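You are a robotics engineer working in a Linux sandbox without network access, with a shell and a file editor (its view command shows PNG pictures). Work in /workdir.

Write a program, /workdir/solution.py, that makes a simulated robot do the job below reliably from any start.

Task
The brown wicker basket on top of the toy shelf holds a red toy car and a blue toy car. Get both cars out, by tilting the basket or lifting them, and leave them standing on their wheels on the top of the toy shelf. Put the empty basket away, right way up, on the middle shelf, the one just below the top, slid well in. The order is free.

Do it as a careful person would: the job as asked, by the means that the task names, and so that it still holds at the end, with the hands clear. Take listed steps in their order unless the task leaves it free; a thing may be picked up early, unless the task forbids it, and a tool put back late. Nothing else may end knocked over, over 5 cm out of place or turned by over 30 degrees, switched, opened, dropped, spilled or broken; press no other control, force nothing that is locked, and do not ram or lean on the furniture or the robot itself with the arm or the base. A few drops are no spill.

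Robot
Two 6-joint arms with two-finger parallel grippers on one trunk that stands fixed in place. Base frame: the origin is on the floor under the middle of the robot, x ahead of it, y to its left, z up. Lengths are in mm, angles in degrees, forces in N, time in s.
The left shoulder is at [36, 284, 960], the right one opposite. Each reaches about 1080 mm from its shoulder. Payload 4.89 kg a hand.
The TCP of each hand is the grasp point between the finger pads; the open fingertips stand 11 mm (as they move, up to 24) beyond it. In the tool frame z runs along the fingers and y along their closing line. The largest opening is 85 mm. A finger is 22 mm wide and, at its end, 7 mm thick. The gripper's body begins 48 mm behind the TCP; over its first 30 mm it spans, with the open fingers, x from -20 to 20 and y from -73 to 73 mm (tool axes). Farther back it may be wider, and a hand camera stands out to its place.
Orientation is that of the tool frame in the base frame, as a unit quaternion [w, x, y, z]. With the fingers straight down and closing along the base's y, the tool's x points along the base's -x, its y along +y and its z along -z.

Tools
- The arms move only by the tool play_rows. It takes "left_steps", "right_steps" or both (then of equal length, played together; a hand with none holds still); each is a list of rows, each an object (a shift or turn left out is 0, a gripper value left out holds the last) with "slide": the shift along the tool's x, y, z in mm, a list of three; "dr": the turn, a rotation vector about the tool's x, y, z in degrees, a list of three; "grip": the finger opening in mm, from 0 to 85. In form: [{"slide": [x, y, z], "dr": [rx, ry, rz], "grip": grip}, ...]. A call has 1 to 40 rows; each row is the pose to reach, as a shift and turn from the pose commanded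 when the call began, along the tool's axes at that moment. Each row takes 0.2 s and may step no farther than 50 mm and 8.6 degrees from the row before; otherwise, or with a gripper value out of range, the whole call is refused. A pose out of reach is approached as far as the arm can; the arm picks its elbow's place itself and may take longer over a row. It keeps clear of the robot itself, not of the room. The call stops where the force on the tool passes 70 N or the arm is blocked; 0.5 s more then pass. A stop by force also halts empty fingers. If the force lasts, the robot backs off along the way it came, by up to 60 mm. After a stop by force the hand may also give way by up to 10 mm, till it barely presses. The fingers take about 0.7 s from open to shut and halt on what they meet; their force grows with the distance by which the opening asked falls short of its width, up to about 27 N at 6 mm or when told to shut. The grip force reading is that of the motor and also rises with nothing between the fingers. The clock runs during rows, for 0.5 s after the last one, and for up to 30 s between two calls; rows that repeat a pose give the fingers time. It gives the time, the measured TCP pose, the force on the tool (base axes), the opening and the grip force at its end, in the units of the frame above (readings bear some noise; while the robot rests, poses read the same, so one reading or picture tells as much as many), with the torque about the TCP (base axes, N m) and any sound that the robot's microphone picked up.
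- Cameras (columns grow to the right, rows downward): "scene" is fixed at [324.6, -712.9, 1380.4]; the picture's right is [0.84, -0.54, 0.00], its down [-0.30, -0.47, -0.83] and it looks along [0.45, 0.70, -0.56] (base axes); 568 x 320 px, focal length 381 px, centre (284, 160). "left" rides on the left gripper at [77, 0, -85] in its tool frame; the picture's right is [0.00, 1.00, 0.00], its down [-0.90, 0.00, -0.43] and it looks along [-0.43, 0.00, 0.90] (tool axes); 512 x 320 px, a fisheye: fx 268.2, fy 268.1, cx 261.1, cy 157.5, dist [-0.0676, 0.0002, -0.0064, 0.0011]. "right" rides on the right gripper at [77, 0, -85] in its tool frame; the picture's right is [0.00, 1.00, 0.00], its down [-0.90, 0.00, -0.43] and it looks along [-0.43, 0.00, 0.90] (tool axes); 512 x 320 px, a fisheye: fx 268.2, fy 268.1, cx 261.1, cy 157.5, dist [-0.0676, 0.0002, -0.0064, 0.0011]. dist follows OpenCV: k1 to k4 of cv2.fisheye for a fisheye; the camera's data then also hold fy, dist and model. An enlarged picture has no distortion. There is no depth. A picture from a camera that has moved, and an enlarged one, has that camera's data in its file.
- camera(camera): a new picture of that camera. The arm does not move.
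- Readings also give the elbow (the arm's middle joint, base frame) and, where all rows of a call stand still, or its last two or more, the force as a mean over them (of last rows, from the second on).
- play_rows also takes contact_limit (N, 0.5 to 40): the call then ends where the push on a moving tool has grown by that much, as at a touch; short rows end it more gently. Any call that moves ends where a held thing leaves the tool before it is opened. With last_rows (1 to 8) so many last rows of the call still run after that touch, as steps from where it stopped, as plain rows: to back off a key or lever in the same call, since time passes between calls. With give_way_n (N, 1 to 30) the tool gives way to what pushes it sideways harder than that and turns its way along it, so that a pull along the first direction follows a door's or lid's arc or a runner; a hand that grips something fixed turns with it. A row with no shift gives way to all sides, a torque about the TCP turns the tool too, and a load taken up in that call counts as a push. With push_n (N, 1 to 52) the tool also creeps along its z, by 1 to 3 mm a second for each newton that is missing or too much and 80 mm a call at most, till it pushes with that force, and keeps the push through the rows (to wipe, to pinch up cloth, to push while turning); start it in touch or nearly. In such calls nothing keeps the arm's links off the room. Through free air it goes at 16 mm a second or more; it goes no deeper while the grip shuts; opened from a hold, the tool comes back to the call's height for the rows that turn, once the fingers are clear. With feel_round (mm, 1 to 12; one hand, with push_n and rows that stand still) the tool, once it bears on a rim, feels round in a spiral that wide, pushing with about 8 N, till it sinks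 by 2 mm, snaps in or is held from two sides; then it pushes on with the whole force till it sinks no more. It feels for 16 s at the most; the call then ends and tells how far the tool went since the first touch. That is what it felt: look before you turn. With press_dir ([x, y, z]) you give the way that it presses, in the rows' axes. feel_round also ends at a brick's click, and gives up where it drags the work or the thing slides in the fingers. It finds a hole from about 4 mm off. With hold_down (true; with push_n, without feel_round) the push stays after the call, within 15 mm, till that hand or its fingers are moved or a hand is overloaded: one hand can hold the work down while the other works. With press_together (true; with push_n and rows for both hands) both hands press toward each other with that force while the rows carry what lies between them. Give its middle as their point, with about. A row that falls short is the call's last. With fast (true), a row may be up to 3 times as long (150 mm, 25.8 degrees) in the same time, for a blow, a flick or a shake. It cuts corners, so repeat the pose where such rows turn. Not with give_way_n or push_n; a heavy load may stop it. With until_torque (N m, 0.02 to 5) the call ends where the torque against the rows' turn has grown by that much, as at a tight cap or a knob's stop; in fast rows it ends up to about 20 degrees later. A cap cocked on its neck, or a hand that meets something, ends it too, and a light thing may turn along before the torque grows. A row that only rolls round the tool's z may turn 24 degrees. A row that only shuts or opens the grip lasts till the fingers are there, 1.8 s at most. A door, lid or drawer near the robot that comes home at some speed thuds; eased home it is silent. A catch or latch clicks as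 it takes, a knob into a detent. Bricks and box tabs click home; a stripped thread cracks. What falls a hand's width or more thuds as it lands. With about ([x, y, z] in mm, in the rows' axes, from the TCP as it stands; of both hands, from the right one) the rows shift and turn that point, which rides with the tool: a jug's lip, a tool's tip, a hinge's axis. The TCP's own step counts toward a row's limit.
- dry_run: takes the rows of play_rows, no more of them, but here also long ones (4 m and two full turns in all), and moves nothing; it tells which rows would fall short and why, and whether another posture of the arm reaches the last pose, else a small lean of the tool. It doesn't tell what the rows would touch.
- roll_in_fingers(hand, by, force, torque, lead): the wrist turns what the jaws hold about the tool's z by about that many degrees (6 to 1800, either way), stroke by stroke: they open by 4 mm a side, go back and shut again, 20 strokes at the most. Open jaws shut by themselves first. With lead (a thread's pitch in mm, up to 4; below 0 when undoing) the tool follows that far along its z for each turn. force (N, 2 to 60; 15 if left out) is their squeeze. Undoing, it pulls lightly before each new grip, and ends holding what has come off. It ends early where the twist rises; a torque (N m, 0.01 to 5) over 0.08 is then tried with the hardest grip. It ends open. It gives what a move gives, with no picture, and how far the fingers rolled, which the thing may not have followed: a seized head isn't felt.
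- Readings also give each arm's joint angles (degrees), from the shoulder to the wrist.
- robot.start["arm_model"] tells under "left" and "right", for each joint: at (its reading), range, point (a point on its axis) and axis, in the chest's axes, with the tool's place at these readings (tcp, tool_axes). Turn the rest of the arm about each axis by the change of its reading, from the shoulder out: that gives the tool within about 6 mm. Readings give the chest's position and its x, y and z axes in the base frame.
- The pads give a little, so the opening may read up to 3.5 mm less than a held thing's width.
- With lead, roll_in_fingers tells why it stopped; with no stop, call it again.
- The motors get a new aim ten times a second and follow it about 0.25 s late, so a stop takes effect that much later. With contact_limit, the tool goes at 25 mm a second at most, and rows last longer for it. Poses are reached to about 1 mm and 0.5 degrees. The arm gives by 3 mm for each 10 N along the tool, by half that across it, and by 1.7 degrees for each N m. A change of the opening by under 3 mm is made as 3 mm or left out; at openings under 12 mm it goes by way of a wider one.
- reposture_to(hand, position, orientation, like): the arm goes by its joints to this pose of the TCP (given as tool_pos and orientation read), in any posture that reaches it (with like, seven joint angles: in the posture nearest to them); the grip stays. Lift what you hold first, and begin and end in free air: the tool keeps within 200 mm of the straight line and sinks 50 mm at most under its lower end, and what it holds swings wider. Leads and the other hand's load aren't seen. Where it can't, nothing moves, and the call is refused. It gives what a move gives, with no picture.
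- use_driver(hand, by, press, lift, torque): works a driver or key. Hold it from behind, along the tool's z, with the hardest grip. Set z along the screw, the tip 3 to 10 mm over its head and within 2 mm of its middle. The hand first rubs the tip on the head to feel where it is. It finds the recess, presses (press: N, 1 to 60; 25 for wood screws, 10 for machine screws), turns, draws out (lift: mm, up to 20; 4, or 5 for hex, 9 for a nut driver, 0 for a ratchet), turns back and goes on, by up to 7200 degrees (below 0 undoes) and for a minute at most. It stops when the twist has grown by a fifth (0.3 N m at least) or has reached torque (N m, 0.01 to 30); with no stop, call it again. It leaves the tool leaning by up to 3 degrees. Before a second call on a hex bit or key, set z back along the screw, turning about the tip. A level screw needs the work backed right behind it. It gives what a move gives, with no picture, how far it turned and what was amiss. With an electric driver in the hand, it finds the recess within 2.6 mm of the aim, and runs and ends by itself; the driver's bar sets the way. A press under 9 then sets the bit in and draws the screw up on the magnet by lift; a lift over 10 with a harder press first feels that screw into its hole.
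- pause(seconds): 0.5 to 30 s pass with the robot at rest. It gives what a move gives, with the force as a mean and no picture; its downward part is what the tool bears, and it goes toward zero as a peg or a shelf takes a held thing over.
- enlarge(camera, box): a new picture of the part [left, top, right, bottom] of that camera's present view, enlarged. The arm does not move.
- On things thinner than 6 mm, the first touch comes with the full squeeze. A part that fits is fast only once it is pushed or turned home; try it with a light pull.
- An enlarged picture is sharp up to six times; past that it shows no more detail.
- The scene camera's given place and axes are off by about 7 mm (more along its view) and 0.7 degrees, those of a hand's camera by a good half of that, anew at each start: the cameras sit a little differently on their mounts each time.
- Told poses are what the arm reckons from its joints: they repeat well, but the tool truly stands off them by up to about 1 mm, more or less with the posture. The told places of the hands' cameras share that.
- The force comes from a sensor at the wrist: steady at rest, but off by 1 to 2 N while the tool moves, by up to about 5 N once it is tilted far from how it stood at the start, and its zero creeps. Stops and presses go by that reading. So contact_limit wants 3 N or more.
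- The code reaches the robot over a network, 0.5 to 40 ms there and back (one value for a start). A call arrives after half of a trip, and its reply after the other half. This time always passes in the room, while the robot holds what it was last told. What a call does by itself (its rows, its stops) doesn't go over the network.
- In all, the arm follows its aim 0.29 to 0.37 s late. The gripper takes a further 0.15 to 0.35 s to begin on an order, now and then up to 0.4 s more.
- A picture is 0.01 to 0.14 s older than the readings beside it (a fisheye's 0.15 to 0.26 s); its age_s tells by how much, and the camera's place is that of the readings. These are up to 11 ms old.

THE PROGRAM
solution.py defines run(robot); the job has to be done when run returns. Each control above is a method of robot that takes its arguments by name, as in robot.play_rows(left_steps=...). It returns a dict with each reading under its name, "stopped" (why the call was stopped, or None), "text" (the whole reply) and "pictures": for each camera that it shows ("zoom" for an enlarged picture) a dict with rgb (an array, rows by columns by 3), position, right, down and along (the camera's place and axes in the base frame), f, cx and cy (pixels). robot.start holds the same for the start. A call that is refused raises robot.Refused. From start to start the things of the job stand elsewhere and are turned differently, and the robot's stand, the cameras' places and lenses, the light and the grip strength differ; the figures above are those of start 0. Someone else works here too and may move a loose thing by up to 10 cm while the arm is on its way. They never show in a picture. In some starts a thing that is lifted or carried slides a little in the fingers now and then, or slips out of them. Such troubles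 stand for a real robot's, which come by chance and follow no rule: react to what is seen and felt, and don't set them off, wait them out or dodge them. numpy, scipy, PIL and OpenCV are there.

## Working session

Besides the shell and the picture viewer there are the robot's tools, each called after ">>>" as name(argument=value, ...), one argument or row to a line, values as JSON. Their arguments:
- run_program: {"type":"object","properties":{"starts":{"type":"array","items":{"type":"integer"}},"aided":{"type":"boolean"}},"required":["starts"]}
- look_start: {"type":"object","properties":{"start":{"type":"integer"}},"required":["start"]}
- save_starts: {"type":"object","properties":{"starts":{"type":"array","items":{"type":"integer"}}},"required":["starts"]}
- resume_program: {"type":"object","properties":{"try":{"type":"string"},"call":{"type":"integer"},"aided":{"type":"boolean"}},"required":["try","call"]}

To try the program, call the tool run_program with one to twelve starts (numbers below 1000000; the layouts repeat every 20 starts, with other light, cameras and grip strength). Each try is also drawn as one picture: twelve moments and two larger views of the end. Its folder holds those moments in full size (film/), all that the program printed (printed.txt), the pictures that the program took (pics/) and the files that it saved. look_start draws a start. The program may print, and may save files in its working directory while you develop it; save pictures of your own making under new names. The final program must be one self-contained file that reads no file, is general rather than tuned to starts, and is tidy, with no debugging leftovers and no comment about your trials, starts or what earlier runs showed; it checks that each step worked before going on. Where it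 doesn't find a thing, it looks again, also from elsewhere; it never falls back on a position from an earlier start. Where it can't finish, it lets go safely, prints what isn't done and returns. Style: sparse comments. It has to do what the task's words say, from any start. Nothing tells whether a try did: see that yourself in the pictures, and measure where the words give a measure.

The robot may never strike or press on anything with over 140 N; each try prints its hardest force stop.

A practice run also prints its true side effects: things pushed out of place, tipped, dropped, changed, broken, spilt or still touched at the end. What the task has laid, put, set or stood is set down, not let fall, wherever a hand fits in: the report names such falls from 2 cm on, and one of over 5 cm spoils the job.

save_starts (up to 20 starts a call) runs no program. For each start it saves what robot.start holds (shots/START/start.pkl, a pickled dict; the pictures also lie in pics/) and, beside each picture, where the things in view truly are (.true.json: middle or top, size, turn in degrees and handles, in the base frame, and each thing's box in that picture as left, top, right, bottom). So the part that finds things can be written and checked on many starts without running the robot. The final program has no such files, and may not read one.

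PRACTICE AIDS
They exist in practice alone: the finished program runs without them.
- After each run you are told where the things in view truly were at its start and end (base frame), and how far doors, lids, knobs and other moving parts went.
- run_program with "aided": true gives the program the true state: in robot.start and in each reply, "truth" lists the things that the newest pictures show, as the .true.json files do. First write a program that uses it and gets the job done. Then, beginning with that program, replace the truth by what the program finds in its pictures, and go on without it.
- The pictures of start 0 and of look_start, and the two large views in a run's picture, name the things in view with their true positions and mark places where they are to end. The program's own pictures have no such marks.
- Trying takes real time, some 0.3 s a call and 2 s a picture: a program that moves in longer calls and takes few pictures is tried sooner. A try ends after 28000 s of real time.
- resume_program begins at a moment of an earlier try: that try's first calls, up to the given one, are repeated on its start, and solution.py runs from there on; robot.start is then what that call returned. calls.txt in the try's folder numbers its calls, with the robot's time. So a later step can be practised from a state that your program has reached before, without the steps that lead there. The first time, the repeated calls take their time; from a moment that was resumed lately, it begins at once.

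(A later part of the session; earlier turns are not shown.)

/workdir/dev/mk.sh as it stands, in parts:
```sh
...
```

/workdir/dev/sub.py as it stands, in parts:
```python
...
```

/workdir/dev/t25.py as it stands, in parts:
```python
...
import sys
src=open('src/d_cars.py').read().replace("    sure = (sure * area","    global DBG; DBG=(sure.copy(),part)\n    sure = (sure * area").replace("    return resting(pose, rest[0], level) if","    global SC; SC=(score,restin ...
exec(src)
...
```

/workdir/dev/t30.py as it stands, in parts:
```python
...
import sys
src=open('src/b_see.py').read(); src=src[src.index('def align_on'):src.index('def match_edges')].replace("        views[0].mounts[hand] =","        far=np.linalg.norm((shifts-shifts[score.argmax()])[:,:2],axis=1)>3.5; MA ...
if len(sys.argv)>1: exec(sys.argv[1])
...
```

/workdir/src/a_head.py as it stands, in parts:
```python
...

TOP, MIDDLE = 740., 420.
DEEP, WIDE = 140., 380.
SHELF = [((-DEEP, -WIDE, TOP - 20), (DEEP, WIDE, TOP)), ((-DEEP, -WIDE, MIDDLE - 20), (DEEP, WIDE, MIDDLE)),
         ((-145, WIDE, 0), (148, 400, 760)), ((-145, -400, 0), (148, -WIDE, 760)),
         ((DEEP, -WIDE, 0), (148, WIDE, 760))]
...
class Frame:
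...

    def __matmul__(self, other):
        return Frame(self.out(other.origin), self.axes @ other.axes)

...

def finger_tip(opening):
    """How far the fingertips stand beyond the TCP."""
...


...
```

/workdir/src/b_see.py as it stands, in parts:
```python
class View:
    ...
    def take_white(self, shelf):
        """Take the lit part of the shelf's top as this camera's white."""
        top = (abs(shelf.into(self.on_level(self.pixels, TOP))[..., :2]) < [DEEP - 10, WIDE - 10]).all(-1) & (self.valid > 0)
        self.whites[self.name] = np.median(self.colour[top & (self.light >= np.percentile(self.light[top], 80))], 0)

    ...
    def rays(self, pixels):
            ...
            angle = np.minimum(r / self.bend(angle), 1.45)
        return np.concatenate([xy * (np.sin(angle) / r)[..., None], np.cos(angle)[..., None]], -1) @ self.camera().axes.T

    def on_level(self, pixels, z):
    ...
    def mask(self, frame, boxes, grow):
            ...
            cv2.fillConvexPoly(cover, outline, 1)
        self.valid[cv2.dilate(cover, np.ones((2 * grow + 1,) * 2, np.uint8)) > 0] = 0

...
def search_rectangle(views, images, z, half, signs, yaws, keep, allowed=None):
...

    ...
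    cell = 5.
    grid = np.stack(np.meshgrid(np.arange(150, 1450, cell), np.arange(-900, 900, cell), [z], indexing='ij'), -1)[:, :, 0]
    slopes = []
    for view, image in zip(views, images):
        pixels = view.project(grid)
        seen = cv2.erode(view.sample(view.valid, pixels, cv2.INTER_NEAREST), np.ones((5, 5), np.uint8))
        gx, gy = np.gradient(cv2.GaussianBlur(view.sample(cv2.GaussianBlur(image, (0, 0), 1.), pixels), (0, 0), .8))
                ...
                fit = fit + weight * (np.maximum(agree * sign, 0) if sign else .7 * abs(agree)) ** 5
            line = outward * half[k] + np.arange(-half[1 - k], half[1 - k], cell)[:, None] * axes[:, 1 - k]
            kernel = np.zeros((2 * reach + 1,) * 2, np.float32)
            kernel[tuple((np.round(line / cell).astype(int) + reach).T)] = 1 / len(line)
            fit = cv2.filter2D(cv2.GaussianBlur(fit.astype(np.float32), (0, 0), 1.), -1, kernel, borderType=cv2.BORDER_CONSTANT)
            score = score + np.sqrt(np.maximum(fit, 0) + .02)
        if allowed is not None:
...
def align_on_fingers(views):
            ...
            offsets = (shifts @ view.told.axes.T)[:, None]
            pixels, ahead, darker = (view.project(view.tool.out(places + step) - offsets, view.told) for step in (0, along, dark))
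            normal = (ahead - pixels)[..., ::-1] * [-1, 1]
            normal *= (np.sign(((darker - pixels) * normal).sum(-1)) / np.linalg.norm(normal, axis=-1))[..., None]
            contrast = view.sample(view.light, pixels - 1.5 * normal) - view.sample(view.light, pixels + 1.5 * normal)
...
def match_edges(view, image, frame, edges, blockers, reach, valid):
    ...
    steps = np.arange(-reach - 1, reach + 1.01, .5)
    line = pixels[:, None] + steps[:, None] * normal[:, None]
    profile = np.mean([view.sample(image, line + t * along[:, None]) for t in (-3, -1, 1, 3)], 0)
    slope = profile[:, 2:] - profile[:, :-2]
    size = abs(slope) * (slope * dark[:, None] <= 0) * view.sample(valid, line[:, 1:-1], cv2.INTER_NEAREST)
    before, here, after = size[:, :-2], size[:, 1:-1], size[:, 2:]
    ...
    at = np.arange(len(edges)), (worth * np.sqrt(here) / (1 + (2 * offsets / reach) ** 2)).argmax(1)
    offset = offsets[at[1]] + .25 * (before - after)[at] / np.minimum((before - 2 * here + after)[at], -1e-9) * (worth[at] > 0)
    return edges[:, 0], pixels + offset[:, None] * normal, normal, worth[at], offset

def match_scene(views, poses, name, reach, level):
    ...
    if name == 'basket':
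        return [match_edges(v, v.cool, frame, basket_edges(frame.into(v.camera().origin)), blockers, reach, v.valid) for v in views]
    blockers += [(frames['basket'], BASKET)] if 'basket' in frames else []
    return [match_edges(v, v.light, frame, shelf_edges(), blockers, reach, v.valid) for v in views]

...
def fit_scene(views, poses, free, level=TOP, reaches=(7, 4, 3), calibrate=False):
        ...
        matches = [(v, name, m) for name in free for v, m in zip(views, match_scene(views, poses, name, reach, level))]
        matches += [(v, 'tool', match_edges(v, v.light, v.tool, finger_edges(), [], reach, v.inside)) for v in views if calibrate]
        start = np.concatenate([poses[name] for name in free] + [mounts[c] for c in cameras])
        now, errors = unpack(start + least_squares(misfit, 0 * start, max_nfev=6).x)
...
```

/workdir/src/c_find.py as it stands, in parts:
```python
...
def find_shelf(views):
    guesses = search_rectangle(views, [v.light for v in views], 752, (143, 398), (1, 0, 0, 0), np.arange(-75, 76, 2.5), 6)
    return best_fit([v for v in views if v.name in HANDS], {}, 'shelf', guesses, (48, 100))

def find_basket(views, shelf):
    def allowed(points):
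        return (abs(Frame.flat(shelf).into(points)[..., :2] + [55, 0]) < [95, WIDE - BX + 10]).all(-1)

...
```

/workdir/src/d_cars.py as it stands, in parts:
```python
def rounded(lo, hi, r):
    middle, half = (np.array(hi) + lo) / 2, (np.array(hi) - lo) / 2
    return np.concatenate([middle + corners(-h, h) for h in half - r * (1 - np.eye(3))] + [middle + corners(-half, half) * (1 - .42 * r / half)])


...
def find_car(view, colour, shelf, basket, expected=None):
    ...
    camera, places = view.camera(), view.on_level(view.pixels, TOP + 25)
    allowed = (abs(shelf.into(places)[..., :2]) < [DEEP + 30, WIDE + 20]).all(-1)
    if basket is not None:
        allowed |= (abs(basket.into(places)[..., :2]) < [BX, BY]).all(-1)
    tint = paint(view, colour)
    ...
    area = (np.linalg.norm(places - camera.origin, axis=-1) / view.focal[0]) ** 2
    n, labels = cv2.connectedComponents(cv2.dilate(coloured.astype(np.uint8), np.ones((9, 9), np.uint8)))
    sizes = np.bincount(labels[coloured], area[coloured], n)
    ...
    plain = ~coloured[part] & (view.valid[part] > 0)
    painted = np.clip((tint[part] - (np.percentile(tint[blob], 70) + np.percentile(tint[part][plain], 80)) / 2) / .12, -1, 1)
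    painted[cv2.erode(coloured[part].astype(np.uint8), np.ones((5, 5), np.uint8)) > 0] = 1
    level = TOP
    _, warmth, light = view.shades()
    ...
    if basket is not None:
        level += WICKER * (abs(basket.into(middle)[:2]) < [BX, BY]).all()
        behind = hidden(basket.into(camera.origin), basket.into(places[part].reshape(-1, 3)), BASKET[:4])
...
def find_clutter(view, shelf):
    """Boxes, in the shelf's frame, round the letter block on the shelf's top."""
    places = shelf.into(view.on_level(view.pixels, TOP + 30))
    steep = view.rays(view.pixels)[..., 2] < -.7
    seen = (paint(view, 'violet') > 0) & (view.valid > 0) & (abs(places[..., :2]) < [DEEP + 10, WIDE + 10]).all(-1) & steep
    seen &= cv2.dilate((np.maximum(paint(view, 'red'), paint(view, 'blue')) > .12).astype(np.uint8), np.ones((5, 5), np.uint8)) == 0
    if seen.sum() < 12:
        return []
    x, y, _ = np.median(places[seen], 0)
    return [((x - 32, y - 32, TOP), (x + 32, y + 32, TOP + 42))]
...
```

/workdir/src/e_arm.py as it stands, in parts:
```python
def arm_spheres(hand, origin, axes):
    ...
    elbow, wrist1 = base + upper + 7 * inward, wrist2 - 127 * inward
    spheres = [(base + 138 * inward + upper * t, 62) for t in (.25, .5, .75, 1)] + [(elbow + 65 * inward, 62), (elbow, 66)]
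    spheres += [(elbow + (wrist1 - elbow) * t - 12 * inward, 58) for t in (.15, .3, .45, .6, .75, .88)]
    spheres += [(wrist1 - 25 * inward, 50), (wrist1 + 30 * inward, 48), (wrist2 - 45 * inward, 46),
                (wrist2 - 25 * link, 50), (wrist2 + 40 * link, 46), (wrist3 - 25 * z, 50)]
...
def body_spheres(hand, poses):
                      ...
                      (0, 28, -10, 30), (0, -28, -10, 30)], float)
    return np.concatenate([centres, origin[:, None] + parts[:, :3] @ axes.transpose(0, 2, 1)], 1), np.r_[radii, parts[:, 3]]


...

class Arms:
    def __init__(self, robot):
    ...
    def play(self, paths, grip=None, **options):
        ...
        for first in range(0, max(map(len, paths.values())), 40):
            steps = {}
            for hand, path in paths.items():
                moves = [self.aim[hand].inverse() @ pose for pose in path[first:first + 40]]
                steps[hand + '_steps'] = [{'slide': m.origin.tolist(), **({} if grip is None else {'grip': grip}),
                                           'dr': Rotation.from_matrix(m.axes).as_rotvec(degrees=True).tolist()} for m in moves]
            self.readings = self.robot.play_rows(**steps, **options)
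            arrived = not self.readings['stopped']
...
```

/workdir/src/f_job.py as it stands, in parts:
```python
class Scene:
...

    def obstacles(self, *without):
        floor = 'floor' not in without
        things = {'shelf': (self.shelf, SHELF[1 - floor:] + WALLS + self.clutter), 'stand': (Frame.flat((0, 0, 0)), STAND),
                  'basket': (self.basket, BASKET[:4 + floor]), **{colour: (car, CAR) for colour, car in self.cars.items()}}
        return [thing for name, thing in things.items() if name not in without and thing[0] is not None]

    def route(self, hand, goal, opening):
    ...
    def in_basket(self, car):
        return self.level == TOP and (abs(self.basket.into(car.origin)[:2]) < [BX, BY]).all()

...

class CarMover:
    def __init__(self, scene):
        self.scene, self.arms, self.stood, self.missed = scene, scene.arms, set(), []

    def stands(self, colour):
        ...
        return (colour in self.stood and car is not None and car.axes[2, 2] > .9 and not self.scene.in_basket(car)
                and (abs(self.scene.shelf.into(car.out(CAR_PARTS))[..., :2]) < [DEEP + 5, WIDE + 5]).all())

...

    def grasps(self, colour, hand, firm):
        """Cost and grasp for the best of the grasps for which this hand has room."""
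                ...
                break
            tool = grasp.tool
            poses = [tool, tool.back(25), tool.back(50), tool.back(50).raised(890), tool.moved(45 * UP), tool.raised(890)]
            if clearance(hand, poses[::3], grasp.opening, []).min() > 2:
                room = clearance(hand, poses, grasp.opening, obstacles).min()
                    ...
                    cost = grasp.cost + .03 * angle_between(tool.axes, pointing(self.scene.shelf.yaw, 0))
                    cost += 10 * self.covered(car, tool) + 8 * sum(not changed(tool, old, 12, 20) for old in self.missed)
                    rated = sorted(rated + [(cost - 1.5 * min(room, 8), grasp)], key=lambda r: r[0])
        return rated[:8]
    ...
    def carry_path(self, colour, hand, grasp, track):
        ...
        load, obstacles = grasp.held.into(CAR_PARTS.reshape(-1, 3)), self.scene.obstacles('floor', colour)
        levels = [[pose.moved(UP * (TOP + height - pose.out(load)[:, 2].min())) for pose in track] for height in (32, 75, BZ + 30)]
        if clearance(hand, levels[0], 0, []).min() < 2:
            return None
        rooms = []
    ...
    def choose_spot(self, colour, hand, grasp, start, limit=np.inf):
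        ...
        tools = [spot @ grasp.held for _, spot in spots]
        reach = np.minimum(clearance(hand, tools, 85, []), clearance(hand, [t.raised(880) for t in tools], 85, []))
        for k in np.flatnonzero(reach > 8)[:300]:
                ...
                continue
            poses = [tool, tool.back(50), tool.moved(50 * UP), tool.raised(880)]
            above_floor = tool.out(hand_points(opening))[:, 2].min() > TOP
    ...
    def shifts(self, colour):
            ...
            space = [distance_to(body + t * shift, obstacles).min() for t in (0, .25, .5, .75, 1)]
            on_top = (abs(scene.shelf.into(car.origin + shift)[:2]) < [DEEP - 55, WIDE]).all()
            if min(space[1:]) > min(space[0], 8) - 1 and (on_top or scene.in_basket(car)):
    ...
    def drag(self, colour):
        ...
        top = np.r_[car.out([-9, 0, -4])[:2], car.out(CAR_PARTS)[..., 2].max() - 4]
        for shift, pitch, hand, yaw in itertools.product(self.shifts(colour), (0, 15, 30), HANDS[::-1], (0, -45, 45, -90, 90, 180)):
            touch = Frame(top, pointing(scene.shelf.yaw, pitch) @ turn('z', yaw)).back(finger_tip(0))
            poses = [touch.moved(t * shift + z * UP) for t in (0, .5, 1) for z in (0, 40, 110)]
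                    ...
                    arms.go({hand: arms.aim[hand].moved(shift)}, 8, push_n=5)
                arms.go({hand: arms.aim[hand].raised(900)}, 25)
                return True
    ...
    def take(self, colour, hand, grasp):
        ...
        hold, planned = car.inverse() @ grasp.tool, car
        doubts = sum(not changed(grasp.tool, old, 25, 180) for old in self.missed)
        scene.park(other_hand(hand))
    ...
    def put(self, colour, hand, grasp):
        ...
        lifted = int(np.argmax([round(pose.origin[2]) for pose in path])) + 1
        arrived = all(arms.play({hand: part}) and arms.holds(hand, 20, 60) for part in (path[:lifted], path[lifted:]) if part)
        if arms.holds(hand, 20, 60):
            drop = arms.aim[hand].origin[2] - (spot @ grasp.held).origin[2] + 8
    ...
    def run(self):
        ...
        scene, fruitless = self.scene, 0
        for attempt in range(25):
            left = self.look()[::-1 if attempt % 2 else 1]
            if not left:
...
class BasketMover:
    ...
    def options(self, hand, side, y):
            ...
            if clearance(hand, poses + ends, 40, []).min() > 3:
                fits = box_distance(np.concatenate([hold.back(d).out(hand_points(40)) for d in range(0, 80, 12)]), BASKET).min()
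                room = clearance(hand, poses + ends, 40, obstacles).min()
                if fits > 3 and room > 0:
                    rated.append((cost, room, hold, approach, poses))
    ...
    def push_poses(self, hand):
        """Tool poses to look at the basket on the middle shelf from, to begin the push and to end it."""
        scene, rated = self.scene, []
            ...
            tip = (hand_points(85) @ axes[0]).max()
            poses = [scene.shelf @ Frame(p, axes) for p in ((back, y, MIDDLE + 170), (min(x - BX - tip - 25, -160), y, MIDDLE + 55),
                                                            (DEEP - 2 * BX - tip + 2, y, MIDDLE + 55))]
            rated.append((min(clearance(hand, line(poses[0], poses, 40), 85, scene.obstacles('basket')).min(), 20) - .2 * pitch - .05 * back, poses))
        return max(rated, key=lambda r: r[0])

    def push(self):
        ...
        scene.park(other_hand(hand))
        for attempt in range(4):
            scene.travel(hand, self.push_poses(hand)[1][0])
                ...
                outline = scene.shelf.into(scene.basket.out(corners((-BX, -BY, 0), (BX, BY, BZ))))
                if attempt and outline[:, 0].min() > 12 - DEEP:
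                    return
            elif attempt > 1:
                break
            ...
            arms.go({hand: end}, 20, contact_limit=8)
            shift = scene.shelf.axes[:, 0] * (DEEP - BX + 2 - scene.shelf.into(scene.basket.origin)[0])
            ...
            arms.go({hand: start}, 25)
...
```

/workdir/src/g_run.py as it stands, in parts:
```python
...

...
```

```bash
cd /workdir && python3 - <<'E'
exec(open('dev/sub.py').read())
A,B,C,D,E_,F,G=('src/'+n for n in ('a_head.py','b_see.py','c_find.py','d_cars.py','e_arm.py','f_job.py','g_run.py'))
sub(A,'''    def __matmul__(self, other):''','''    def covers(self, points, half_x, half_y):
        """Which points lie over a rectangle round the origin."""
        return (abs(self.into(points)[..., :2]) < [half_x, half_y]).all(-1)

    def __matmul__(self, other):''')
sub(A,'''def finger_tip(opening):''','''def grown(mask, by):
    return cv2.dilate(mask.astype(np.uint8), np.ones((2 * by + 1,) * 2, np.uint8)) > 0


def shrunk(mask, by):
    return cv2.erode(mask.astype(np.uint8), np.ones((2 * by + 1,) * 2, np.uint8)) > 0


def finger_tip(opening):''')
sub(A,'''TOP, MIDDLE = 740., 420.''','''# Shapes are lists of boxes, each given by two corners.
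TOP, MIDDLE = 740., 420.''')
# b_see
sub(B,"top = (abs(shelf.into(self.on_level(self.pixels, TOP))[..., :2]) < [DEEP - 10, WIDE - 10]).all(-1) & (self.valid > 0)","top = shelf.covers(self.on_level(self.pixels, TOP), DEEP - 10, WIDE - 10) & (self.valid > 0)")
sub(B,"        return np.concatenate([xy * (np.sin(angle) / r)[..., None], np.cos(angle)[..., None]], -1) @ self.camera().axes.T\n","        rays = np.concatenate([xy * (np.sin(angle) / r)[..., None], np.cos(angle)[..., None]], -1)\n        return rays @ self.camera().axes.T\n")
sub(B,"self.valid[cv2.dilate(cover, np.ones((2 * grow + 1,) * 2, np.uint8)) > 0] = 0","self.valid[grown(cover, grow)] = 0")
sub(B,"    grid = np.stack(np.meshgrid(np.arange(150, 1450, cell), np.arange(-900, 900, cell), [z], indexing='ij'), -1)[:, :, 0]\n","    xs, ys = np.arange(150, 1450, cell), np.arange(-900, 900, cell)\n    grid = np.stack(np.meshgrid(xs, ys, [z], indexing='ij'), -1)[:, :, 0]\n")
sub(B,"seen = cv2.erode(view.sample(view.valid, pixels, cv2.INTER_NEAREST), np.ones((5, 5), np.uint8))","seen = shrunk(view.sample(view.valid, pixels, cv2.INTER_NEAREST), 2)")
sub(B,"            fit = cv2.filter2D(cv2.GaussianBlur(fit.astype(np.float32), (0, 0), 1.), -1, kernel, borderType=cv2.BORDER_CONSTANT)\n","            fit = cv2.GaussianBlur(fit.astype(np.float32), (0, 0), 1.)\n            fit = cv2.filter2D(fit, -1, kernel, borderType=cv2.BORDER_CONSTANT)\n")
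sub(B,"            pixels, ahead, darker = (view.project(view.tool.out(places + step) - offsets, view.told) for step in (0, along, dark))\n","            pixels, ahead, darker = (view.project(view.tool.out(places + step) - offsets, view.told)\n                                     for step in (0, along, dark))\n")
sub(B,"    offset = offsets[at[1]] + .25 * (before - after)[at] / np.minimum((before - 2 * here + after)[at], -1e-9) * (worth[at] > 0)\n","    curvature = np.minimum((before - 2 * here + after)[at], -1e-9)\n    offset = offsets[at[1]] + .25 * (before - after)[at] / curvature * (worth[at] > 0)\n")
sub(B,"        return [match_edges(v, v.cool, frame, basket_edges(frame.into(v.camera().origin)), blockers, reach, v.valid) for v in views]\n","        return [match_edges(v, v.cool, frame, basket_edges(frame.into(v.camera().origin)), blockers, reach, v.valid)\n                for v in views]\n")
sub(B,"        matches += [(v, 'tool', match_edges(v, v.light, v.tool, finger_edges(), [], reach, v.inside)) for v in views if calibrate]\n","        if calibrate:\n            matches += [(v, 'tool', match_edges(v, v.light, v.tool, finger_edges(), [], reach, v.inside)) for v in views]\n")
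sub(B,"for v in views]\n        start =","for v in views]\n        start =")
# c_find
sub(C,"    guesses = search_rectangle(views, [v.light for v in views], 752, (143, 398), (1, 0, 0, 0), np.arange(-75, 76, 2.5), 6)\n","    yaws = np.arange(-75, 76, 2.5)\n    guesses = search_rectangle(views, [v.light for v in views], TOP + 12, (143, 398), (1, 0, 0, 0), yaws, 6)\n")
sub(C,"return (abs(Frame.flat(shelf).into(points)[..., :2] + [55, 0]) < [95, WIDE - BX + 10]).all(-1)","return (Frame.flat(shelf) @ Frame.flat((-55, 0, 0))).covers(points, 95, WIDE - BX + 10)")
# d_cars
sub(D,"    return np.concatenate([middle + corners(-h, h) for h in half - r * (1 - np.eye(3))] + [middle + corners(-half, half) * (1 - .42 * r / half)])\n","    return middle + np.concatenate([corners(-h, h) for h in (*(half - r * (1 - np.eye(3))), half - .42 * r)])\n")
sub(D,"allowed = (abs(shelf.into(places)[..., :2]) < [DEEP + 30, WIDE + 20]).all(-1)","allowed = shelf.covers(places, DEEP + 30, WIDE + 20)")
sub(D,"allowed |= (abs(basket.into(places)[..., :2]) < [BX, BY]).all(-1)","allowed |= basket.covers(places, BX, BY)")
sub(D,"cv2.connectedComponents(cv2.dilate(coloured.astype(np.uint8), np.ones((9, 9), np.uint8)))","cv2.connectedComponents(grown(coloured, 4).astype(np.uint8))")
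sub(D,"    painted = np.clip((tint[part] - (np.percentile(tint[blob], 70) + np.percentile(tint[part][plain], 80)) / 2) / .12, -1, 1)\n    painted[cv2.erode(coloured[part].astype(np.uint8), np.ones((5, 5), np.uint8)) > 0] = 1\n","    halfway = (np.percentile(tint[blob], 70) + np.percentile(tint[part][plain], 80)) / 2\n    painted = np.clip((tint[part] - halfway) / .12, -1, 1)\n    painted[shrunk(coloured[part], 2)] = 1\n")
sub(D,"level += WICKER * (abs(basket.into(middle)[:2]) < [BX, BY]).all()","level += WICKER * basket.covers(middle, BX, BY)")
sub(D,'''    places = shelf.into(view.on_level(view.pixels, TOP + 30))
''','''    places = view.on_level(view.pixels, TOP + 30)
''')
sub(D,"(abs(places[..., :2]) < [DEEP + 10, WIDE + 10]).all(-1) & steep","shelf.covers(places, DEEP + 10, WIDE + 10) & steep")
sub(D,"seen &= cv2.dilate((np.maximum(paint(view, 'red'), paint(view, 'blue')) > .12).astype(np.uint8), np.ones((5, 5), np.uint8)) == 0","seen &= ~grown(np.maximum(paint(view, 'red'), paint(view, 'blue')) > .12, 2)")
sub(D,"x, y, _ = np.median(places[seen], 0)","x, y, _ = np.median(shelf.into(places[seen]), 0)")
# e_arm
sub(E_,"    spheres = [(base + 138 * inward + upper * t, 62) for t in (.25, .5, .75, 1)] + [(elbow + 65 * inward, 62), (elbow, 66)]\n","    spheres = [(base + 138 * inward + upper * t, 62) for t in (.25, .5, .75, 1)]\n    spheres += [(elbow + 65 * inward, 62), (elbow, 66)]\n")
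sub(E_,"    return np.concatenate([centres, origin[:, None] + parts[:, :3] @ axes.transpose(0, 2, 1)], 1), np.r_[radii, parts[:, 3]]\n","    on_hand = origin[:, None] + parts[:, :3] @ axes.transpose(0, 2, 1)\n    return np.concatenate([centres, on_hand], 1), np.r_[radii, parts[:, 3]]\n")
sub(E_,'''            steps = {}
            for hand, path in paths.items():
                moves = [self.aim[hand].inverse() @ pose for pose in path[first:first + 40]]
                steps[hand + '_steps'] = [{'slide': m.origin.tolist(), **({} if grip is None else {'grip': grip}),
                                           'dr': Rotation.from_matrix(m.axes).as_rotvec(degrees=True).tolist()} for m in moves]
''','''            steps = {hand + '_steps': [row(self.aim[hand].inverse() @ pose, grip) for pose in path[first:first + 40]]
                     for hand, path in paths.items()}
''')
sub(E_,'''class Arms:''','''def row(move, grip):
    swing = Rotation.from_matrix(move.axes).as_rotvec(degrees=True)
    return {'slide': move.origin.tolist(), 'dr': swing.tolist(), **({} if grip is None else {'grip': grip})}


class Arms:''')
# f_job
sub(F,'''        things = {'shelf': (self.shelf, SHELF[1 - floor:] + WALLS + self.clutter), 'stand': (Frame.flat((0, 0, 0)), STAND),
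                  'basket': (self.basket, BASKET[:4 + floor]), **{colour: (car, CAR) for colour, car in self.cars.items()}}
''','''        things = {'shelf': (self.shelf, SHELF[1 - floor:] + WALLS + self.clutter),
                  'stand': (Frame.flat((0, 0, 0)), STAND), 'basket': (self.basket, BASKET[:4 + floor]),
                  **{colour: (car, CAR) for colour, car in self.cars.items()}}
''')
sub(F,'''    def obstacles(self, *without):
''','''    def obstacles(self, *without):
        """Frame and boxes of all but the things named. 'floor' is the shelf's top and the basket's bottom."""
''')
sub(F,"return self.level == TOP and (abs(self.basket.into(car.origin)[:2]) < [BX, BY]).all()","return self.level == TOP and self.basket.covers(car.origin, BX, BY)")
sub(F,"and (abs(self.scene.shelf.into(car.out(CAR_PARTS))[..., :2]) < [DEEP + 5, WIDE + 5]).all())","and self.scene.shelf.covers(car.out(CAR_PARTS), DEEP + 5, WIDE + 5).all())")
sub(F,"on_top = (abs(scene.shelf.into(car.origin + shift)[:2]) < [DEEP - 55, WIDE]).all()","on_top = scene.shelf.covers(car.origin + shift, DEEP - 55, WIDE)")
sub(F,'''            tool = grasp.tool
            poses = [tool, tool.back(25), tool.back(50), tool.back(50).raised(890), tool.moved(45 * UP), tool.raised(890)]
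''','''            tool, near = grasp.tool, grasp.tool.back(50)
            poses = [tool, tool.back(25), near, near.raised(HOVER), tool.moved(45 * UP), tool.raised(HOVER)]
''')
sub(F,"                    cost += 10 * self.covered(car, tool) + 8 * sum(not changed(tool, old, 12, 20) for old in self.missed)\n","                    cost += 10 * self.covered(car, tool) + 8 * self.misses(tool, 12, 20)\n")
sub(F,"doubts = sum(not changed(grasp.tool, old, 25, 180) for old in self.missed)","doubts = self.misses(grasp.tool, 25, 180)")
sub(F,'''    def grasps(self, colour, hand, firm):''','''    def misses(self, tool, distance, angle):
        """How many grasps near this one have failed."""
        return sum(not changed(tool, old, distance, angle) for old in self.missed)

    def grasps(self, colour, hand, firm):''')
sub(F,".raised(890)",".raised(HOVER)",0)
sub(A,"DEEP, WIDE = 140., 380.\n","DEEP, WIDE = 140., 380.\nHOVER = TOP + 150\n")
sub(F,"t.raised(880)","t.raised(HOVER - 10)"); sub(F,"tool.raised(880)","tool.raised(HOVER - 10)"); sub(F,"arms.aim[hand].raised(900)","arms.aim[hand].raised(HOVER + 10)")
sub(F,"        reach = np.minimum(clearance(hand, tools, 85, []), clearance(hand, [t.raised(HOVER - 10) for t in tools], 85, []))\n","        above = [tool.raised(HOVER - 10) for tool in tools]\n        reach = np.minimum(clearance(hand, tools, 85, []), clearance(hand, above, 85, []))\n")
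sub(F,"tool.moved(50 * UP), tool.raised(HOVER - 10)]","tool.moved(50 * UP), above[k]]")
sub(F,"        levels = [[pose.moved(UP * (TOP + height - pose.out(load)[:, 2].min())) for pose in track] for height in (32, 75, BZ + 30)]\n","        levels = [[pose.moved(UP * (TOP + height - pose.out(load)[:, 2].min())) for pose in track]\n                  for height in (32, 75, BZ + 30)]\n")
sub(F,"        for shift, pitch, hand, yaw in itertools.product(self.shifts(colour), (0, 15, 30), HANDS[::-1], (0, -45, 45, -90, 90, 180)):\n","        yaws = (0, -45, 45, -90, 90, 180)\n        for shift, pitch, hand, yaw in itertools.product(self.shifts(colour), (0, 15, 30), HANDS[::-1], yaws):\n")
sub(F,"        arrived = all(arms.play({hand: part}) and arms.holds(hand, 20, 60) for part in (path[:lifted], path[lifted:]) if part)\n","        parts = [part for part in (path[:lifted], path[lifted:]) if part]\n        arrived = all(arms.play({hand: part}) and arms.holds(hand, 20, 60) for part in parts)\n")
sub(F,'''                fits = box_distance(np.concatenate([hold.back(d).out(hand_points(40)) for d in range(0, 80, 12)]), BASKET).min()
''','''                swept = np.concatenate([hold.back(d).out(hand_points(40)) for d in range(0, 80, 12)])
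''')
sub(F,"if fits > 3 and room > 0:","if box_distance(swept, BASKET).min() > 3 and room > 0:")
sub(F,'''            poses = [scene.shelf @ Frame(p, axes) for p in ((back, y, MIDDLE + 170), (min(x - BX - tip - 25, -160), y, MIDDLE + 55),
                                                            (DEEP - 2 * BX - tip + 2, y, MIDDLE + 55))]
            rated.append((min(clearance(hand, line(poses[0], poses, 40), 85, scene.obstacles('basket')).min(), 20) - .2 * pitch - .05 * back, poses))
''','''            places = ((back, 170), (min(x - BX - tip - 25, -160), 55), (DEEP - 2 * BX - tip + 2, 55))
            poses = [scene.shelf @ Frame((depth, y, MIDDLE + height), axes) for depth, height in places]
            room = clearance(hand, line(poses[0], poses, 40), 85, scene.obstacles('basket')).min()
            rated.append((min(room, 20) - .2 * pitch - .05 * back, poses))
''')
sub(F,'''            shift = scene.shelf.axes[:, 0] * (DEEP - BX + 2 - scene.shelf.into(scene.basket.origin)[0])
            scene.poses['basket'][:2] += (shift + scene.shelf.axes[:, 0] * (scene.shelf.axes[:, 0] @ (arms.aim[hand].origin - end.origin)))[:2]
''','''            inward = scene.shelf.axes[:, 0]
            depth = DEEP - BX + 2 + inward @ (arms.aim[hand].origin - end.origin)
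            scene.poses['basket'][:2] += inward[:2] * (depth - scene.shelf.into(scene.basket.origin)[0])
''')
sub(F,'''        """Tool poses to look at the basket on the middle shelf from, to begin the push and to end it."""''','''        """A rating, and tool poses to look at the basket on the middle shelf from, to begin the push and to end it."""''')
sub(F,'''class CarMover:
    def''','''class CarMover:
    """Lifts the cars out one at a time, and picks up again one that has slipped or tipped over."""

    def''')
sub(G,'''def attempt(scene, step):
    try:
        step()
        return True
    except (Trouble, scene.arms.robot.Refused) as trouble:
''','''def attempt(scene, step):
    """Returns whether the step worked. Whatever goes wrong in it, the hands let go safely."""
    try:
        step()
        return True
    except Exception as trouble:
''')
E
dev/mk.sh; awk 'length>120{print FNR":"$0}' solution.py; head -c 100 src/b_see.py | od -c | head -2; grep -n -B3 -E '^(def|class|@)' solution.py | awk '/^[0-9]+:(def|class|@)/{ if (p2!~/^[0-9]+-$/ && p1!~/@/) print } {p2=p1; p1=$0}' | head
cat > dev/lint.py <<'E'
import ast,collections,re
s=open('solution.py').read(); t=ast.parse(s)
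loads=collections.Counter([n.id for n in ast.walk(t) if isinstance(n,ast.Name) and isinstance(n.ctx,ast.Load)]+[n.attr for n in ast.walk(t) if isinstance(n,ast.Attribute) and isinstance(n.ctx,ast.Load)])
for n in ast.walk(t):
    if isinstance(n,(ast.FunctionDef,ast.ClassDef)) and not loads[n.name] and not n.name.startswith('__'): print('unused def',n.name)
    if isinstance(n,ast.Attribute) and isinstance(n.ctx,ast.Store) and not loads[n.attr]: print('unused attr',n.attr)
    if isinstance(n,ast.FunctionDef):
        L={m.id for m in ast.walk(n) if isinstance(m,ast.Name) and isinstance(m.ctx,ast.Load)}
        S={m.id for m in ast.walk(n) if isinstance(m,ast.Name) and isinstance(m.ctx,ast.Store)}|{a.arg for a in n.args.args}
        if S-L-{'_','self'}: print(n.name,'unused',S-L-{'_','self'})
import builtins
top={m.id for n in t.body if isinstance(n,ast.Assign) for m in ast.walk(n) if isinstance(m,ast.Name) and isinstance(m.ctx,ast.Store)}
print('unused globals',[g for g in top if not loads[g]])
known=top|{n.name for n in t.body if isinstance(n,(ast.FunctionDef,ast.ClassDef))}|{(a.asname or a.name) for n in t.body if isinstance(n,(ast.Import,ast.ImportFrom)) for a in n.names}|set(dir(builtins))
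for top_ in t.body:
  for n in (top_.body if isinstance(top_,ast.ClassDef) else [top_]):
    if isinstance(n,ast.FunctionDef):
        S={m.id for m in ast.walk(n) if isinstance(m,ast.Name) and isinstance(m.ctx,ast.Store)}|{m.arg for m in ast.walk(n) if isinstance(m,ast.arg)}|{m.name for m in ast.walk(n) if isinstance(m,(ast.FunctionDef,ast.ExceptHandler))}
        U={m.id for m in ast.walk(n) if isinstance(m,ast.Name)}-S-known
        if U: print(n.name,'undefined',U)
        sh=(S-{n.name})&{x.name for x in t.body if isinstance(x,ast.FunctionDef)}
        if sh: print(n.name,'shadows',sh)
E
python3 dev/lint.py; wc -l solution.py
```

```text
404:            matches += [(v, 'tool', match_edges(v, v.light, v.tool, finger_edges(), [], reach, v.inside)) for v in views]
0000000  \n  \n   c   l   a   s   s       V   i   e   w   :  \n        
0000020           "   "   "   A       p   i   c   t   u   r   e       w
unused globals []
search_rectangle shadows {'line'}
match_edges shadows {'line'}
run shadows {'attempt'}
push shadows {'attempt'}
1398 solution.py
```

```bash
cd /workdir && python3 - <<'E'
exec(open('dev/sub.py').read())
B,F='src/b_see.py','src/f_job.py'
sub(B,"            matches += [(v, 'tool', match_edges(v, v.light, v.tool, finger_edges(), [], reach, v.inside)) for v in views]\n","            matches += [(v, 'tool', match_edges(v, v.light, v.tool, finger_edges(), [], reach, v.inside))\n                        for v in views]\n")
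sub(B,"line = outward * half[k]","edge = outward * half[k]"); sub(B,"np.round(line / cell)","np.round(edge / cell)"); sub(B,"1 / len(line)","1 / len(edge)")
sub(B,"    line = pixels[:, None]","    across = pixels[:, None]"); sub(B,"image, line + t","image, across + t"); sub(B,"valid, line[:, 1:-1]","valid, across[:, 1:-1]")
sub(F,"for attempt in range(25):","for tried in range(25):"); sub(F,"if attempt % 2 else 1]","if tried % 2 else 1]")
sub(F,"for attempt in range(4):","for pushes in range(4):"); sub(F,"if attempt and outline","if pushes and outline"); sub(F,"elif attempt > 1:","elif pushes > 1:")
E
dev/mk.sh; python3 dev/lint.py; awk 'length>120{print FNR":"$0}' solution.py; grep -n '#' solution.py; grep -nE 'open\(|pickle|truth|print' solution.py
python3 - <<'E'
import numpy as np
def load(d):
    import glob; g={}
    for f in sorted(glob.glob(d+'/[a-y]_*.py')): exec(open(f).read(),g)
    return g
a,b=load('/workdir/dev/src_bak2'),load('/workdir/src'); print(abs(a['CAR_PARTS']-b['CAR_PARTS']).max())
E
python3 dev/t22.py 'runs/027_* runs/024_*' | head -30; python3 dev/t27.py 120 | head -12
```

```text
unused globals []
21:# Shapes are lists of boxes, each given by two corners.
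455:# A car's frame has its origin in the middle of its extent, x toward the bonnet and z up.
459:# The ways it can come to rest, each with a bias: on its wheels, sides, roof and ends.
1110:                seen = seen @ Frame.flat((0, 0, 180))  # its two ends are easily mistaken for each other
1381:        print(f'Trouble: {trouble}.')
1397:        print(f'Not done: {", ".join(undone)}.')
1399:        print('Done: both cars stand on the top, the basket is on the middle shelf.')
0.0
look_down 149 pos [2.7 4.1 6.  6.6] yaw [1. 3. 5. 5.]
move 37 pos [2.3 3.5 6.8 7. ] yaw [  0.    1.  110.5 167. ]
run 16 pos [3.2 5.6 5.9 5.9] yaw [0.5 5.  5.8 6. ]
take 129 pos [1.6 4.3 5.9 7.7] yaw [0. 2. 5. 8.]
16 bad
024_start57/v038 look_down 3.0 0.0 115.0 90.0
024_start57/v050 run 99 99 115 -1
024_start57/v054 look_down 4.0 2.0 115.0 90.0
024_start57/v063 look_down 4.0 2.0 115.0 90.0
024_start57/v076 run 3.0 0.0 115.0 90.0
024_start57/v082 look_down 2.0 1.0 115.0 90.0
024_start57/v095 run 99 99 115 -1
024_start57/v101 look_down 2.0 2.0 115.0 90.0
024_start57/v106 take 8.0 8.0 115.0 115.0
024_start57/v108 take 99 99 115 -1
024_start57/v116 look_down 3.0 4.0 115.0 90.0
024_start57/v127 look_down 3.0 3.0 115.0 90.0
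024_start57/v138 look_down 3.0 1.0 115.0 90.0
024_start57/v214 run 99 99 0 -1
027_start64/v037 move 7.0 167.0 0.0 0.0
027_start70/v051 move 7.0 10.0 0.0 0.0multiprocessing.pool.RemoteTraceback: 
"""
Traceback (most recent call last):
  File "/workdir/dev/t27.py", line 5, in job
    rng=np.random.default_rng(seed); s=int(rng.integers(20)); sc=mkscene(s); cm=CarMover(sc); del sc.cars['blue']
                                                                 ~~~~~~~^^^
  File "<string>", line 8, in mkscene
  File "/workdir/src/d_cars.py", line 23, in resting
    axes = turn('z', pose[2]) @ tilt
           ~~~~~~~~~~~~~~~~~~~^~~~~~
ValueError: matmul: Input operand 1 does not have enough dimensions (has 0, gufunc core with signature (n?,k),(k,m?)->(n?,m?) requires 1)
"""

The above exception was the direct cause of the following exception:

Traceback (most recent call last):
  File "/workdir/dev/t27.py", line 28, in <module>
    with multiprocessing.Pool() as P: R=P.map(job,range(int(sys.argv[1])))
                                        ~~~~~^^^^^^^^^^^^^^^^^^^^^^^^^^^^^
ValueError: matmul: Input operand 1 does not have enough dimensions (has 0, gufunc core with signature (n?,k),(k,m?)->(n?,m?) requires 1)
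```

```bash
cd /workdir && grep -n "resting" dev/t19.py; sed -i -E 's/(resting\(.*),0,TOP/\1,np.eye(3),TOP/' dev/t19.py; python3 dev/t27.py 120 | head -14; dev/mk.sh; ls dev/*.txt
```

```text
8:    for c,yy in (('red',60),('blue',-60)): sc.cars[c]=resting([*sc.basket.out([0,yy,0])[:2],sc.shelf.yaw+180],0,746)multiprocessing.pool.RemoteTraceback: 
"""
Traceback (most recent call last):
  File "/workdir/dev/t27.py", line 5, in job
    rng=np.random.default_rng(seed); s=int(rng.integers(20)); sc=mkscene(s); cm=CarMover(sc); del sc.cars['blue']
                                                                 ~~~~~~~^^^
  File "<string>", line 8, in mkscene
  File "/workdir/src/d_cars.py", line 23, in resting
    axes = turn('z', pose[2]) @ tilt
           ~~~~~~~~~~~~~~~~~~~^~~~~~
ValueError: matmul: Input operand 1 does not have enough dimensions (has 0, gufunc core with signature (n?,k),(k,m?)->(n?,m?) requires 1)
"""

The above exception was the direct cause of the following exception:

Traceback (most recent call last):
  File "/workdir/dev/t27.py", line 28, in <module>
    with multiprocessing.Pool() as P: R=P.map(job,range(int(sys.argv[1])))
                                        ~~~~~^^^^^^^^^^^^^^^^^^^^^^^^^^^^^
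ValueError: matmul: Input operand 1 does not have enough dimensions (has 0, gufunc core with signature (n?,k),(k,m?)->(n?,m?) requires 1)
ls: cannot access 'dev/*.txt': No such file or directory
```

>>> run_program(
  starts=[72],
)

```text
start 72: the program ran to its end; ended at 138 s after 74 calls; force stops 0; side effects: none; picture: runs/028_start72/film.png
truly, at the start (base frame, mm): toy car middle [720.0, -106.0, 766.0], turned -90.0 degrees; toy shelf top shelf top [725.0, 0.0, 740.0], turned -90.0 degrees; toy car middle [720.0, -226.0, 766.0], turned -90.0 degrees; apple basket middle [720.0, -166.0, 785.0], turned 0.0 degrees; toy shelf second shelf top [725.0, 0.0, 420.0], turned -90.0 degrees; family room light switch middle [867.0, 330.0, 1173.0], turned to 25.0 degrees (shut -25.0, open 25.0); letter block middle [806.0, 252.0, 760.0], turned -67.0 degrees
truly, at the end (base frame, mm): toy car middle [740.0, 78.0, 760.0], turned -180.0 degrees; toy shelf top shelf top [725.0, 0.0, 740.0], turned -90.0 degrees; toy car middle [693.0, 198.0, 760.0], turned 180.0 degrees; apple basket middle [746.0, -109.0, 465.0], turned 0.0 degrees; letter block middle [806.0, 252.0, 760.0], turned -67.0 degrees; family room light switch middle [867.0, 330.0, 1173.0], turned to 25.0 degrees (shut -25.0, open 25.0)
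truly, parts that move: family room light switch turns from -25 (shut) to 25 (open) degrees: 25 at the start, 25 to 25 on the way, 25 at the end
Done: both cars stand on the top, the basket is on the middle shelf.
```

```bash
cd /workdir && sed -i 's/sc.shelf.yaw+180\],0,746)/sc.shelf.yaw+180],np.eye(3),746)/' dev/t19.py; python3 dev/t27.py 120 2>&1 | tail -14; dev/mk.sh dev/z_dev.py; touch dev/drop.txt
```

```text
Counter({(0, 'P'): 54, (1, 'P'): 49, (1, 'SP'): 5, (1, 'DP'): 5, (0, 'SP'): 4, (0, 'DP'): 2, (1, 'DSSS'): 1}) 8.9
DP 18 1 -115 (array([-40. ,  93.4]), -43) 2.1
DP 17 1 180 (array([71.1, 77.8]), 94) 2.2
DP 15 0 -115 (array([ 83.4, 141.1]), -10) 1.6
DP 19 1 180 (array([ 74.1, -70.4]), 83) 2.0
DP 15 1 115 (array([-62.7, -84.9]), 2) 1.8
DP 11 0 180 (array([104.6, 225.5]), -84) 2.5
DP 1 1 115 (array([-57.7, 103. ]), 175) 2.3
DSSS 11 1 115 (array([68.3, 62.5]), 74) 2.9
```

>>> run_program(
  starts=[0,4,7,8,11,18],
  aided=true,
)

```text
start 0: the program ran to its end; ended at 343 s after 199 calls; force stops 0; side effects: none; picture: runs/029_start0/film.png
truly, at the start (base frame, mm): toy car middle [812.0, -8.0, 766.0], turned -45.0 degrees; toy shelf top shelf top [831.0, 53.0, 740.0], turned -45.0 degrees; toy car middle [897.0, -93.0, 766.0], turned -45.0 degrees; apple basket middle [854.0, -51.0, 785.0], turned 45.0 degrees; toy shelf second shelf top [831.0, 53.0, 420.0], turned -45.0 degrees; letter block middle [619.0, 305.0, 760.0], turned -22.0 degrees
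truly, at the end (base frame, mm): toy car middle [680.0, 222.0, 760.0], turned -90.0 degrees; toy shelf top shelf top [831.0, 53.0, 740.0], turned -45.0 degrees; toy car middle [683.0, 114.0, 760.0], turned 46.0 degrees; apple basket middle [867.0, 46.0, 465.0], turned 45.0 degrees; toy shelf second shelf top [831.0, 53.0, 420.0], turned -45.0 degrees; letter block middle [619.0, 305.0, 760.0], turned -22.0 degrees
Done: both cars stand on the top, the basket is on the middle shelf.

start 4: the program ran to its end; ended at 402 s after 232 calls; force stops 0; side effects: none; picture: runs/029_start4/film.png
truly, at the start (base frame, mm): toy car middle [720.0, -174.0, 766.0], turned -90.0 degrees; toy shelf top shelf top [725.0, 0.0, 740.0], turned -90.0 degrees; toy car middle [720.0, -294.0, 766.0], turned -90.0 degrees; apple basket middle [720.0, -234.0, 785.0], turned 0.0 degrees; letter block middle [806.0, 183.0, 760.0], turned -67.0 degrees
truly, at the end (base frame, mm): toy car middle [709.0, 136.0, 760.0], turned 180.0 degrees; toy shelf top shelf top [725.0, 0.0, 740.0], turned -90.0 degrees; toy car middle [739.0, 4.0, 760.0], turned 0.0 degrees; apple basket middle [746.0, -31.0, 465.0], turned 0.0 degrees; toy shelf second shelf top [725.0, 0.0, 420.0], turned -90.0 degrees; letter block middle [806.0, 183.0, 760.0], turned -67.0 degrees
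truly, parts that move: family room light switch turns from -25 (shut) to 25 (open) degrees: 25 at the start, 25 to 25 on the way, 25 at the end
Done: both cars stand on the top, the basket is on the middle shelf.

start 7: the program ran to its end; ended at 226 s after 121 calls; force stops 0; side effects: none; picture: runs/029_start7/film.png
truly, at the start (base frame, mm): toy car middle [720.0, -169.0, 766.0], turned -90.0 degrees; toy shelf top shelf top [725.0, -50.0, 740.0], turned -90.0 degrees; toy car middle [720.0, -289.0, 766.0], turned -90.0 degrees; apple basket middle [720.0, -229.0, 785.0], turned 0.0 degrees; toy shelf second shelf top [725.0, -50.0, 420.0], turned -90.0 degrees; letter block middle [806.0, 189.0, 760.0], turned -67.0 degrees
truly, at the end (base frame, mm): toy car middle [711.0, 146.0, 760.0], turned -180.0 degrees; toy shelf top shelf top [725.0, -50.0, 740.0], turned -90.0 degrees; toy car middle [741.0, 10.0, 760.0], turned 180.0 degrees; apple basket middle [746.0, -81.0, 465.0], turned 0.0 degrees; toy shelf second shelf top [725.0, -50.0, 420.0], turned -90.0 degrees; letter block middle [806.0, 189.0, 760.0], turned -67.0 degrees
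Done: both cars stand on the top, the basket is on the middle shelf.

start 8: the program ran to its end; ended at 496 s after 278 calls; force stops 0; side effects: none; picture: runs/029_start8/film.png
truly, at the start (base frame, mm): toy car middle [720.0, -159.0, 766.0], turned -90.0 degrees; toy shelf top shelf top [725.0, -50.0, 740.0], turned -90.0 degrees; toy car middle [720.0, -279.0, 766.0], turned -90.0 degrees; apple basket middle [720.0, -219.0, 785.0], turned 0.0 degrees; family room light switch middle [867.0, 280.0, 1173.0], turned to 25.0 degrees (shut -25.0, open 25.0); letter block middle [806.0, 199.0, 760.0], turned -67.0 degrees
truly, at the end (base frame, mm): toy car middle [711.0, 127.0, 760.0], turned -176.0 degrees; toy shelf top shelf top [725.0, -50.0, 740.0], turned -90.0 degrees; toy car middle [740.0, -8.0, 760.0], turned -180.0 degrees; apple basket middle [746.0, -82.0, 465.0], turned 0.0 degrees; toy shelf second shelf top [725.0, -50.0, 420.0], turned -90.0 degrees; letter block middle [806.0, 199.0, 760.0], turned -67.0 degrees; family room light switch middle [867.0, 280.0, 1173.0], turned to 25.0 degrees (shut -25.0, open 25.0)
truly, parts that move: family room light switch turns from -25 (shut) to 25 (open) degrees: 25 at the start, 25 to 25 on the way, 25 at the end
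Done: both cars stand on the top, the basket is on the middle shelf.

start 11: the program ran to its end; ended at 347 s after 210 calls; force stops 0; side effects: toy car was dropped, not set down; toy car was let fall 7 cm into its place; picture: runs/029_start11/film.png
truly, at the start (base frame, mm): toy car middle [820.0, 0.0, 766.0], turned -45.0 degrees; toy shelf top shelf top [831.0, 53.0, 740.0], turned -45.0 degrees; toy car middle [905.0, -85.0, 766.0], turned -45.0 degrees; apple basket middle [863.0, -42.0, 785.0], turned 45.0 degrees; toy shelf second shelf top [831.0, 53.0, 420.0], turned -45.0 degrees; letter block middle [628.0, 314.0, 760.0], turned -22.0 degrees
truly, at the end (base frame, mm): toy car middle [599.0, 213.0, 760.0], turned -139.0 degrees; toy shelf top shelf top [831.0, 53.0, 740.0], turned -45.0 degrees; toy car middle [736.0, 145.0, 760.0], turned 45.0 degrees; apple basket middle [924.0, -10.0, 465.0], turned 45.0 degrees; toy shelf second shelf top [831.0, 53.0, 420.0], turned -45.0 degrees; letter block middle [628.0, 314.0, 760.0], turned -22.0 degrees
Done: both cars stand on the top, the basket is on the middle shelf.

start 18: the program ran to its end; ended at 305 s after 173 calls; force stops 0; side effects: none; picture: runs/029_start18/film.png
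truly, at the start (base frame, mm): toy car middle [814.0, -6.0, 766.0], turned -45.0 degrees; toy shelf top shelf top [831.0, 53.0, 740.0], turned -45.0 degrees; toy car middle [899.0, -91.0, 766.0], turned -45.0 degrees; apple basket middle [856.0, -49.0, 785.0], turned 45.0 degrees; toy shelf second shelf top [831.0, 53.0, 420.0], turned -45.0 degrees; letter block middle [622.0, 308.0, 760.0], turned -22.0 degrees
truly, at the end (base frame, mm): toy car middle [584.0, 212.0, 760.0], turned -135.0 degrees; toy shelf top shelf top [831.0, 53.0, 740.0], turned -45.0 degrees; toy car middle [724.0, 156.0, 760.0], turned 45.0 degrees; apple basket middle [923.0, -10.0, 465.0], turned 45.0 degrees; toy shelf second shelf top [831.0, 53.0, 420.0], turned -45.0 degrees; letter block middle [622.0, 308.0, 760.0], turned -22.0 degrees
truly, parts that move: family room light switch turns from -25 (shut) to 25 (open) degrees: 25 at the start, 25 to 25 on the way, 25 at the end
Done: both cars stand on the top, the basket is on the middle shelf.
```

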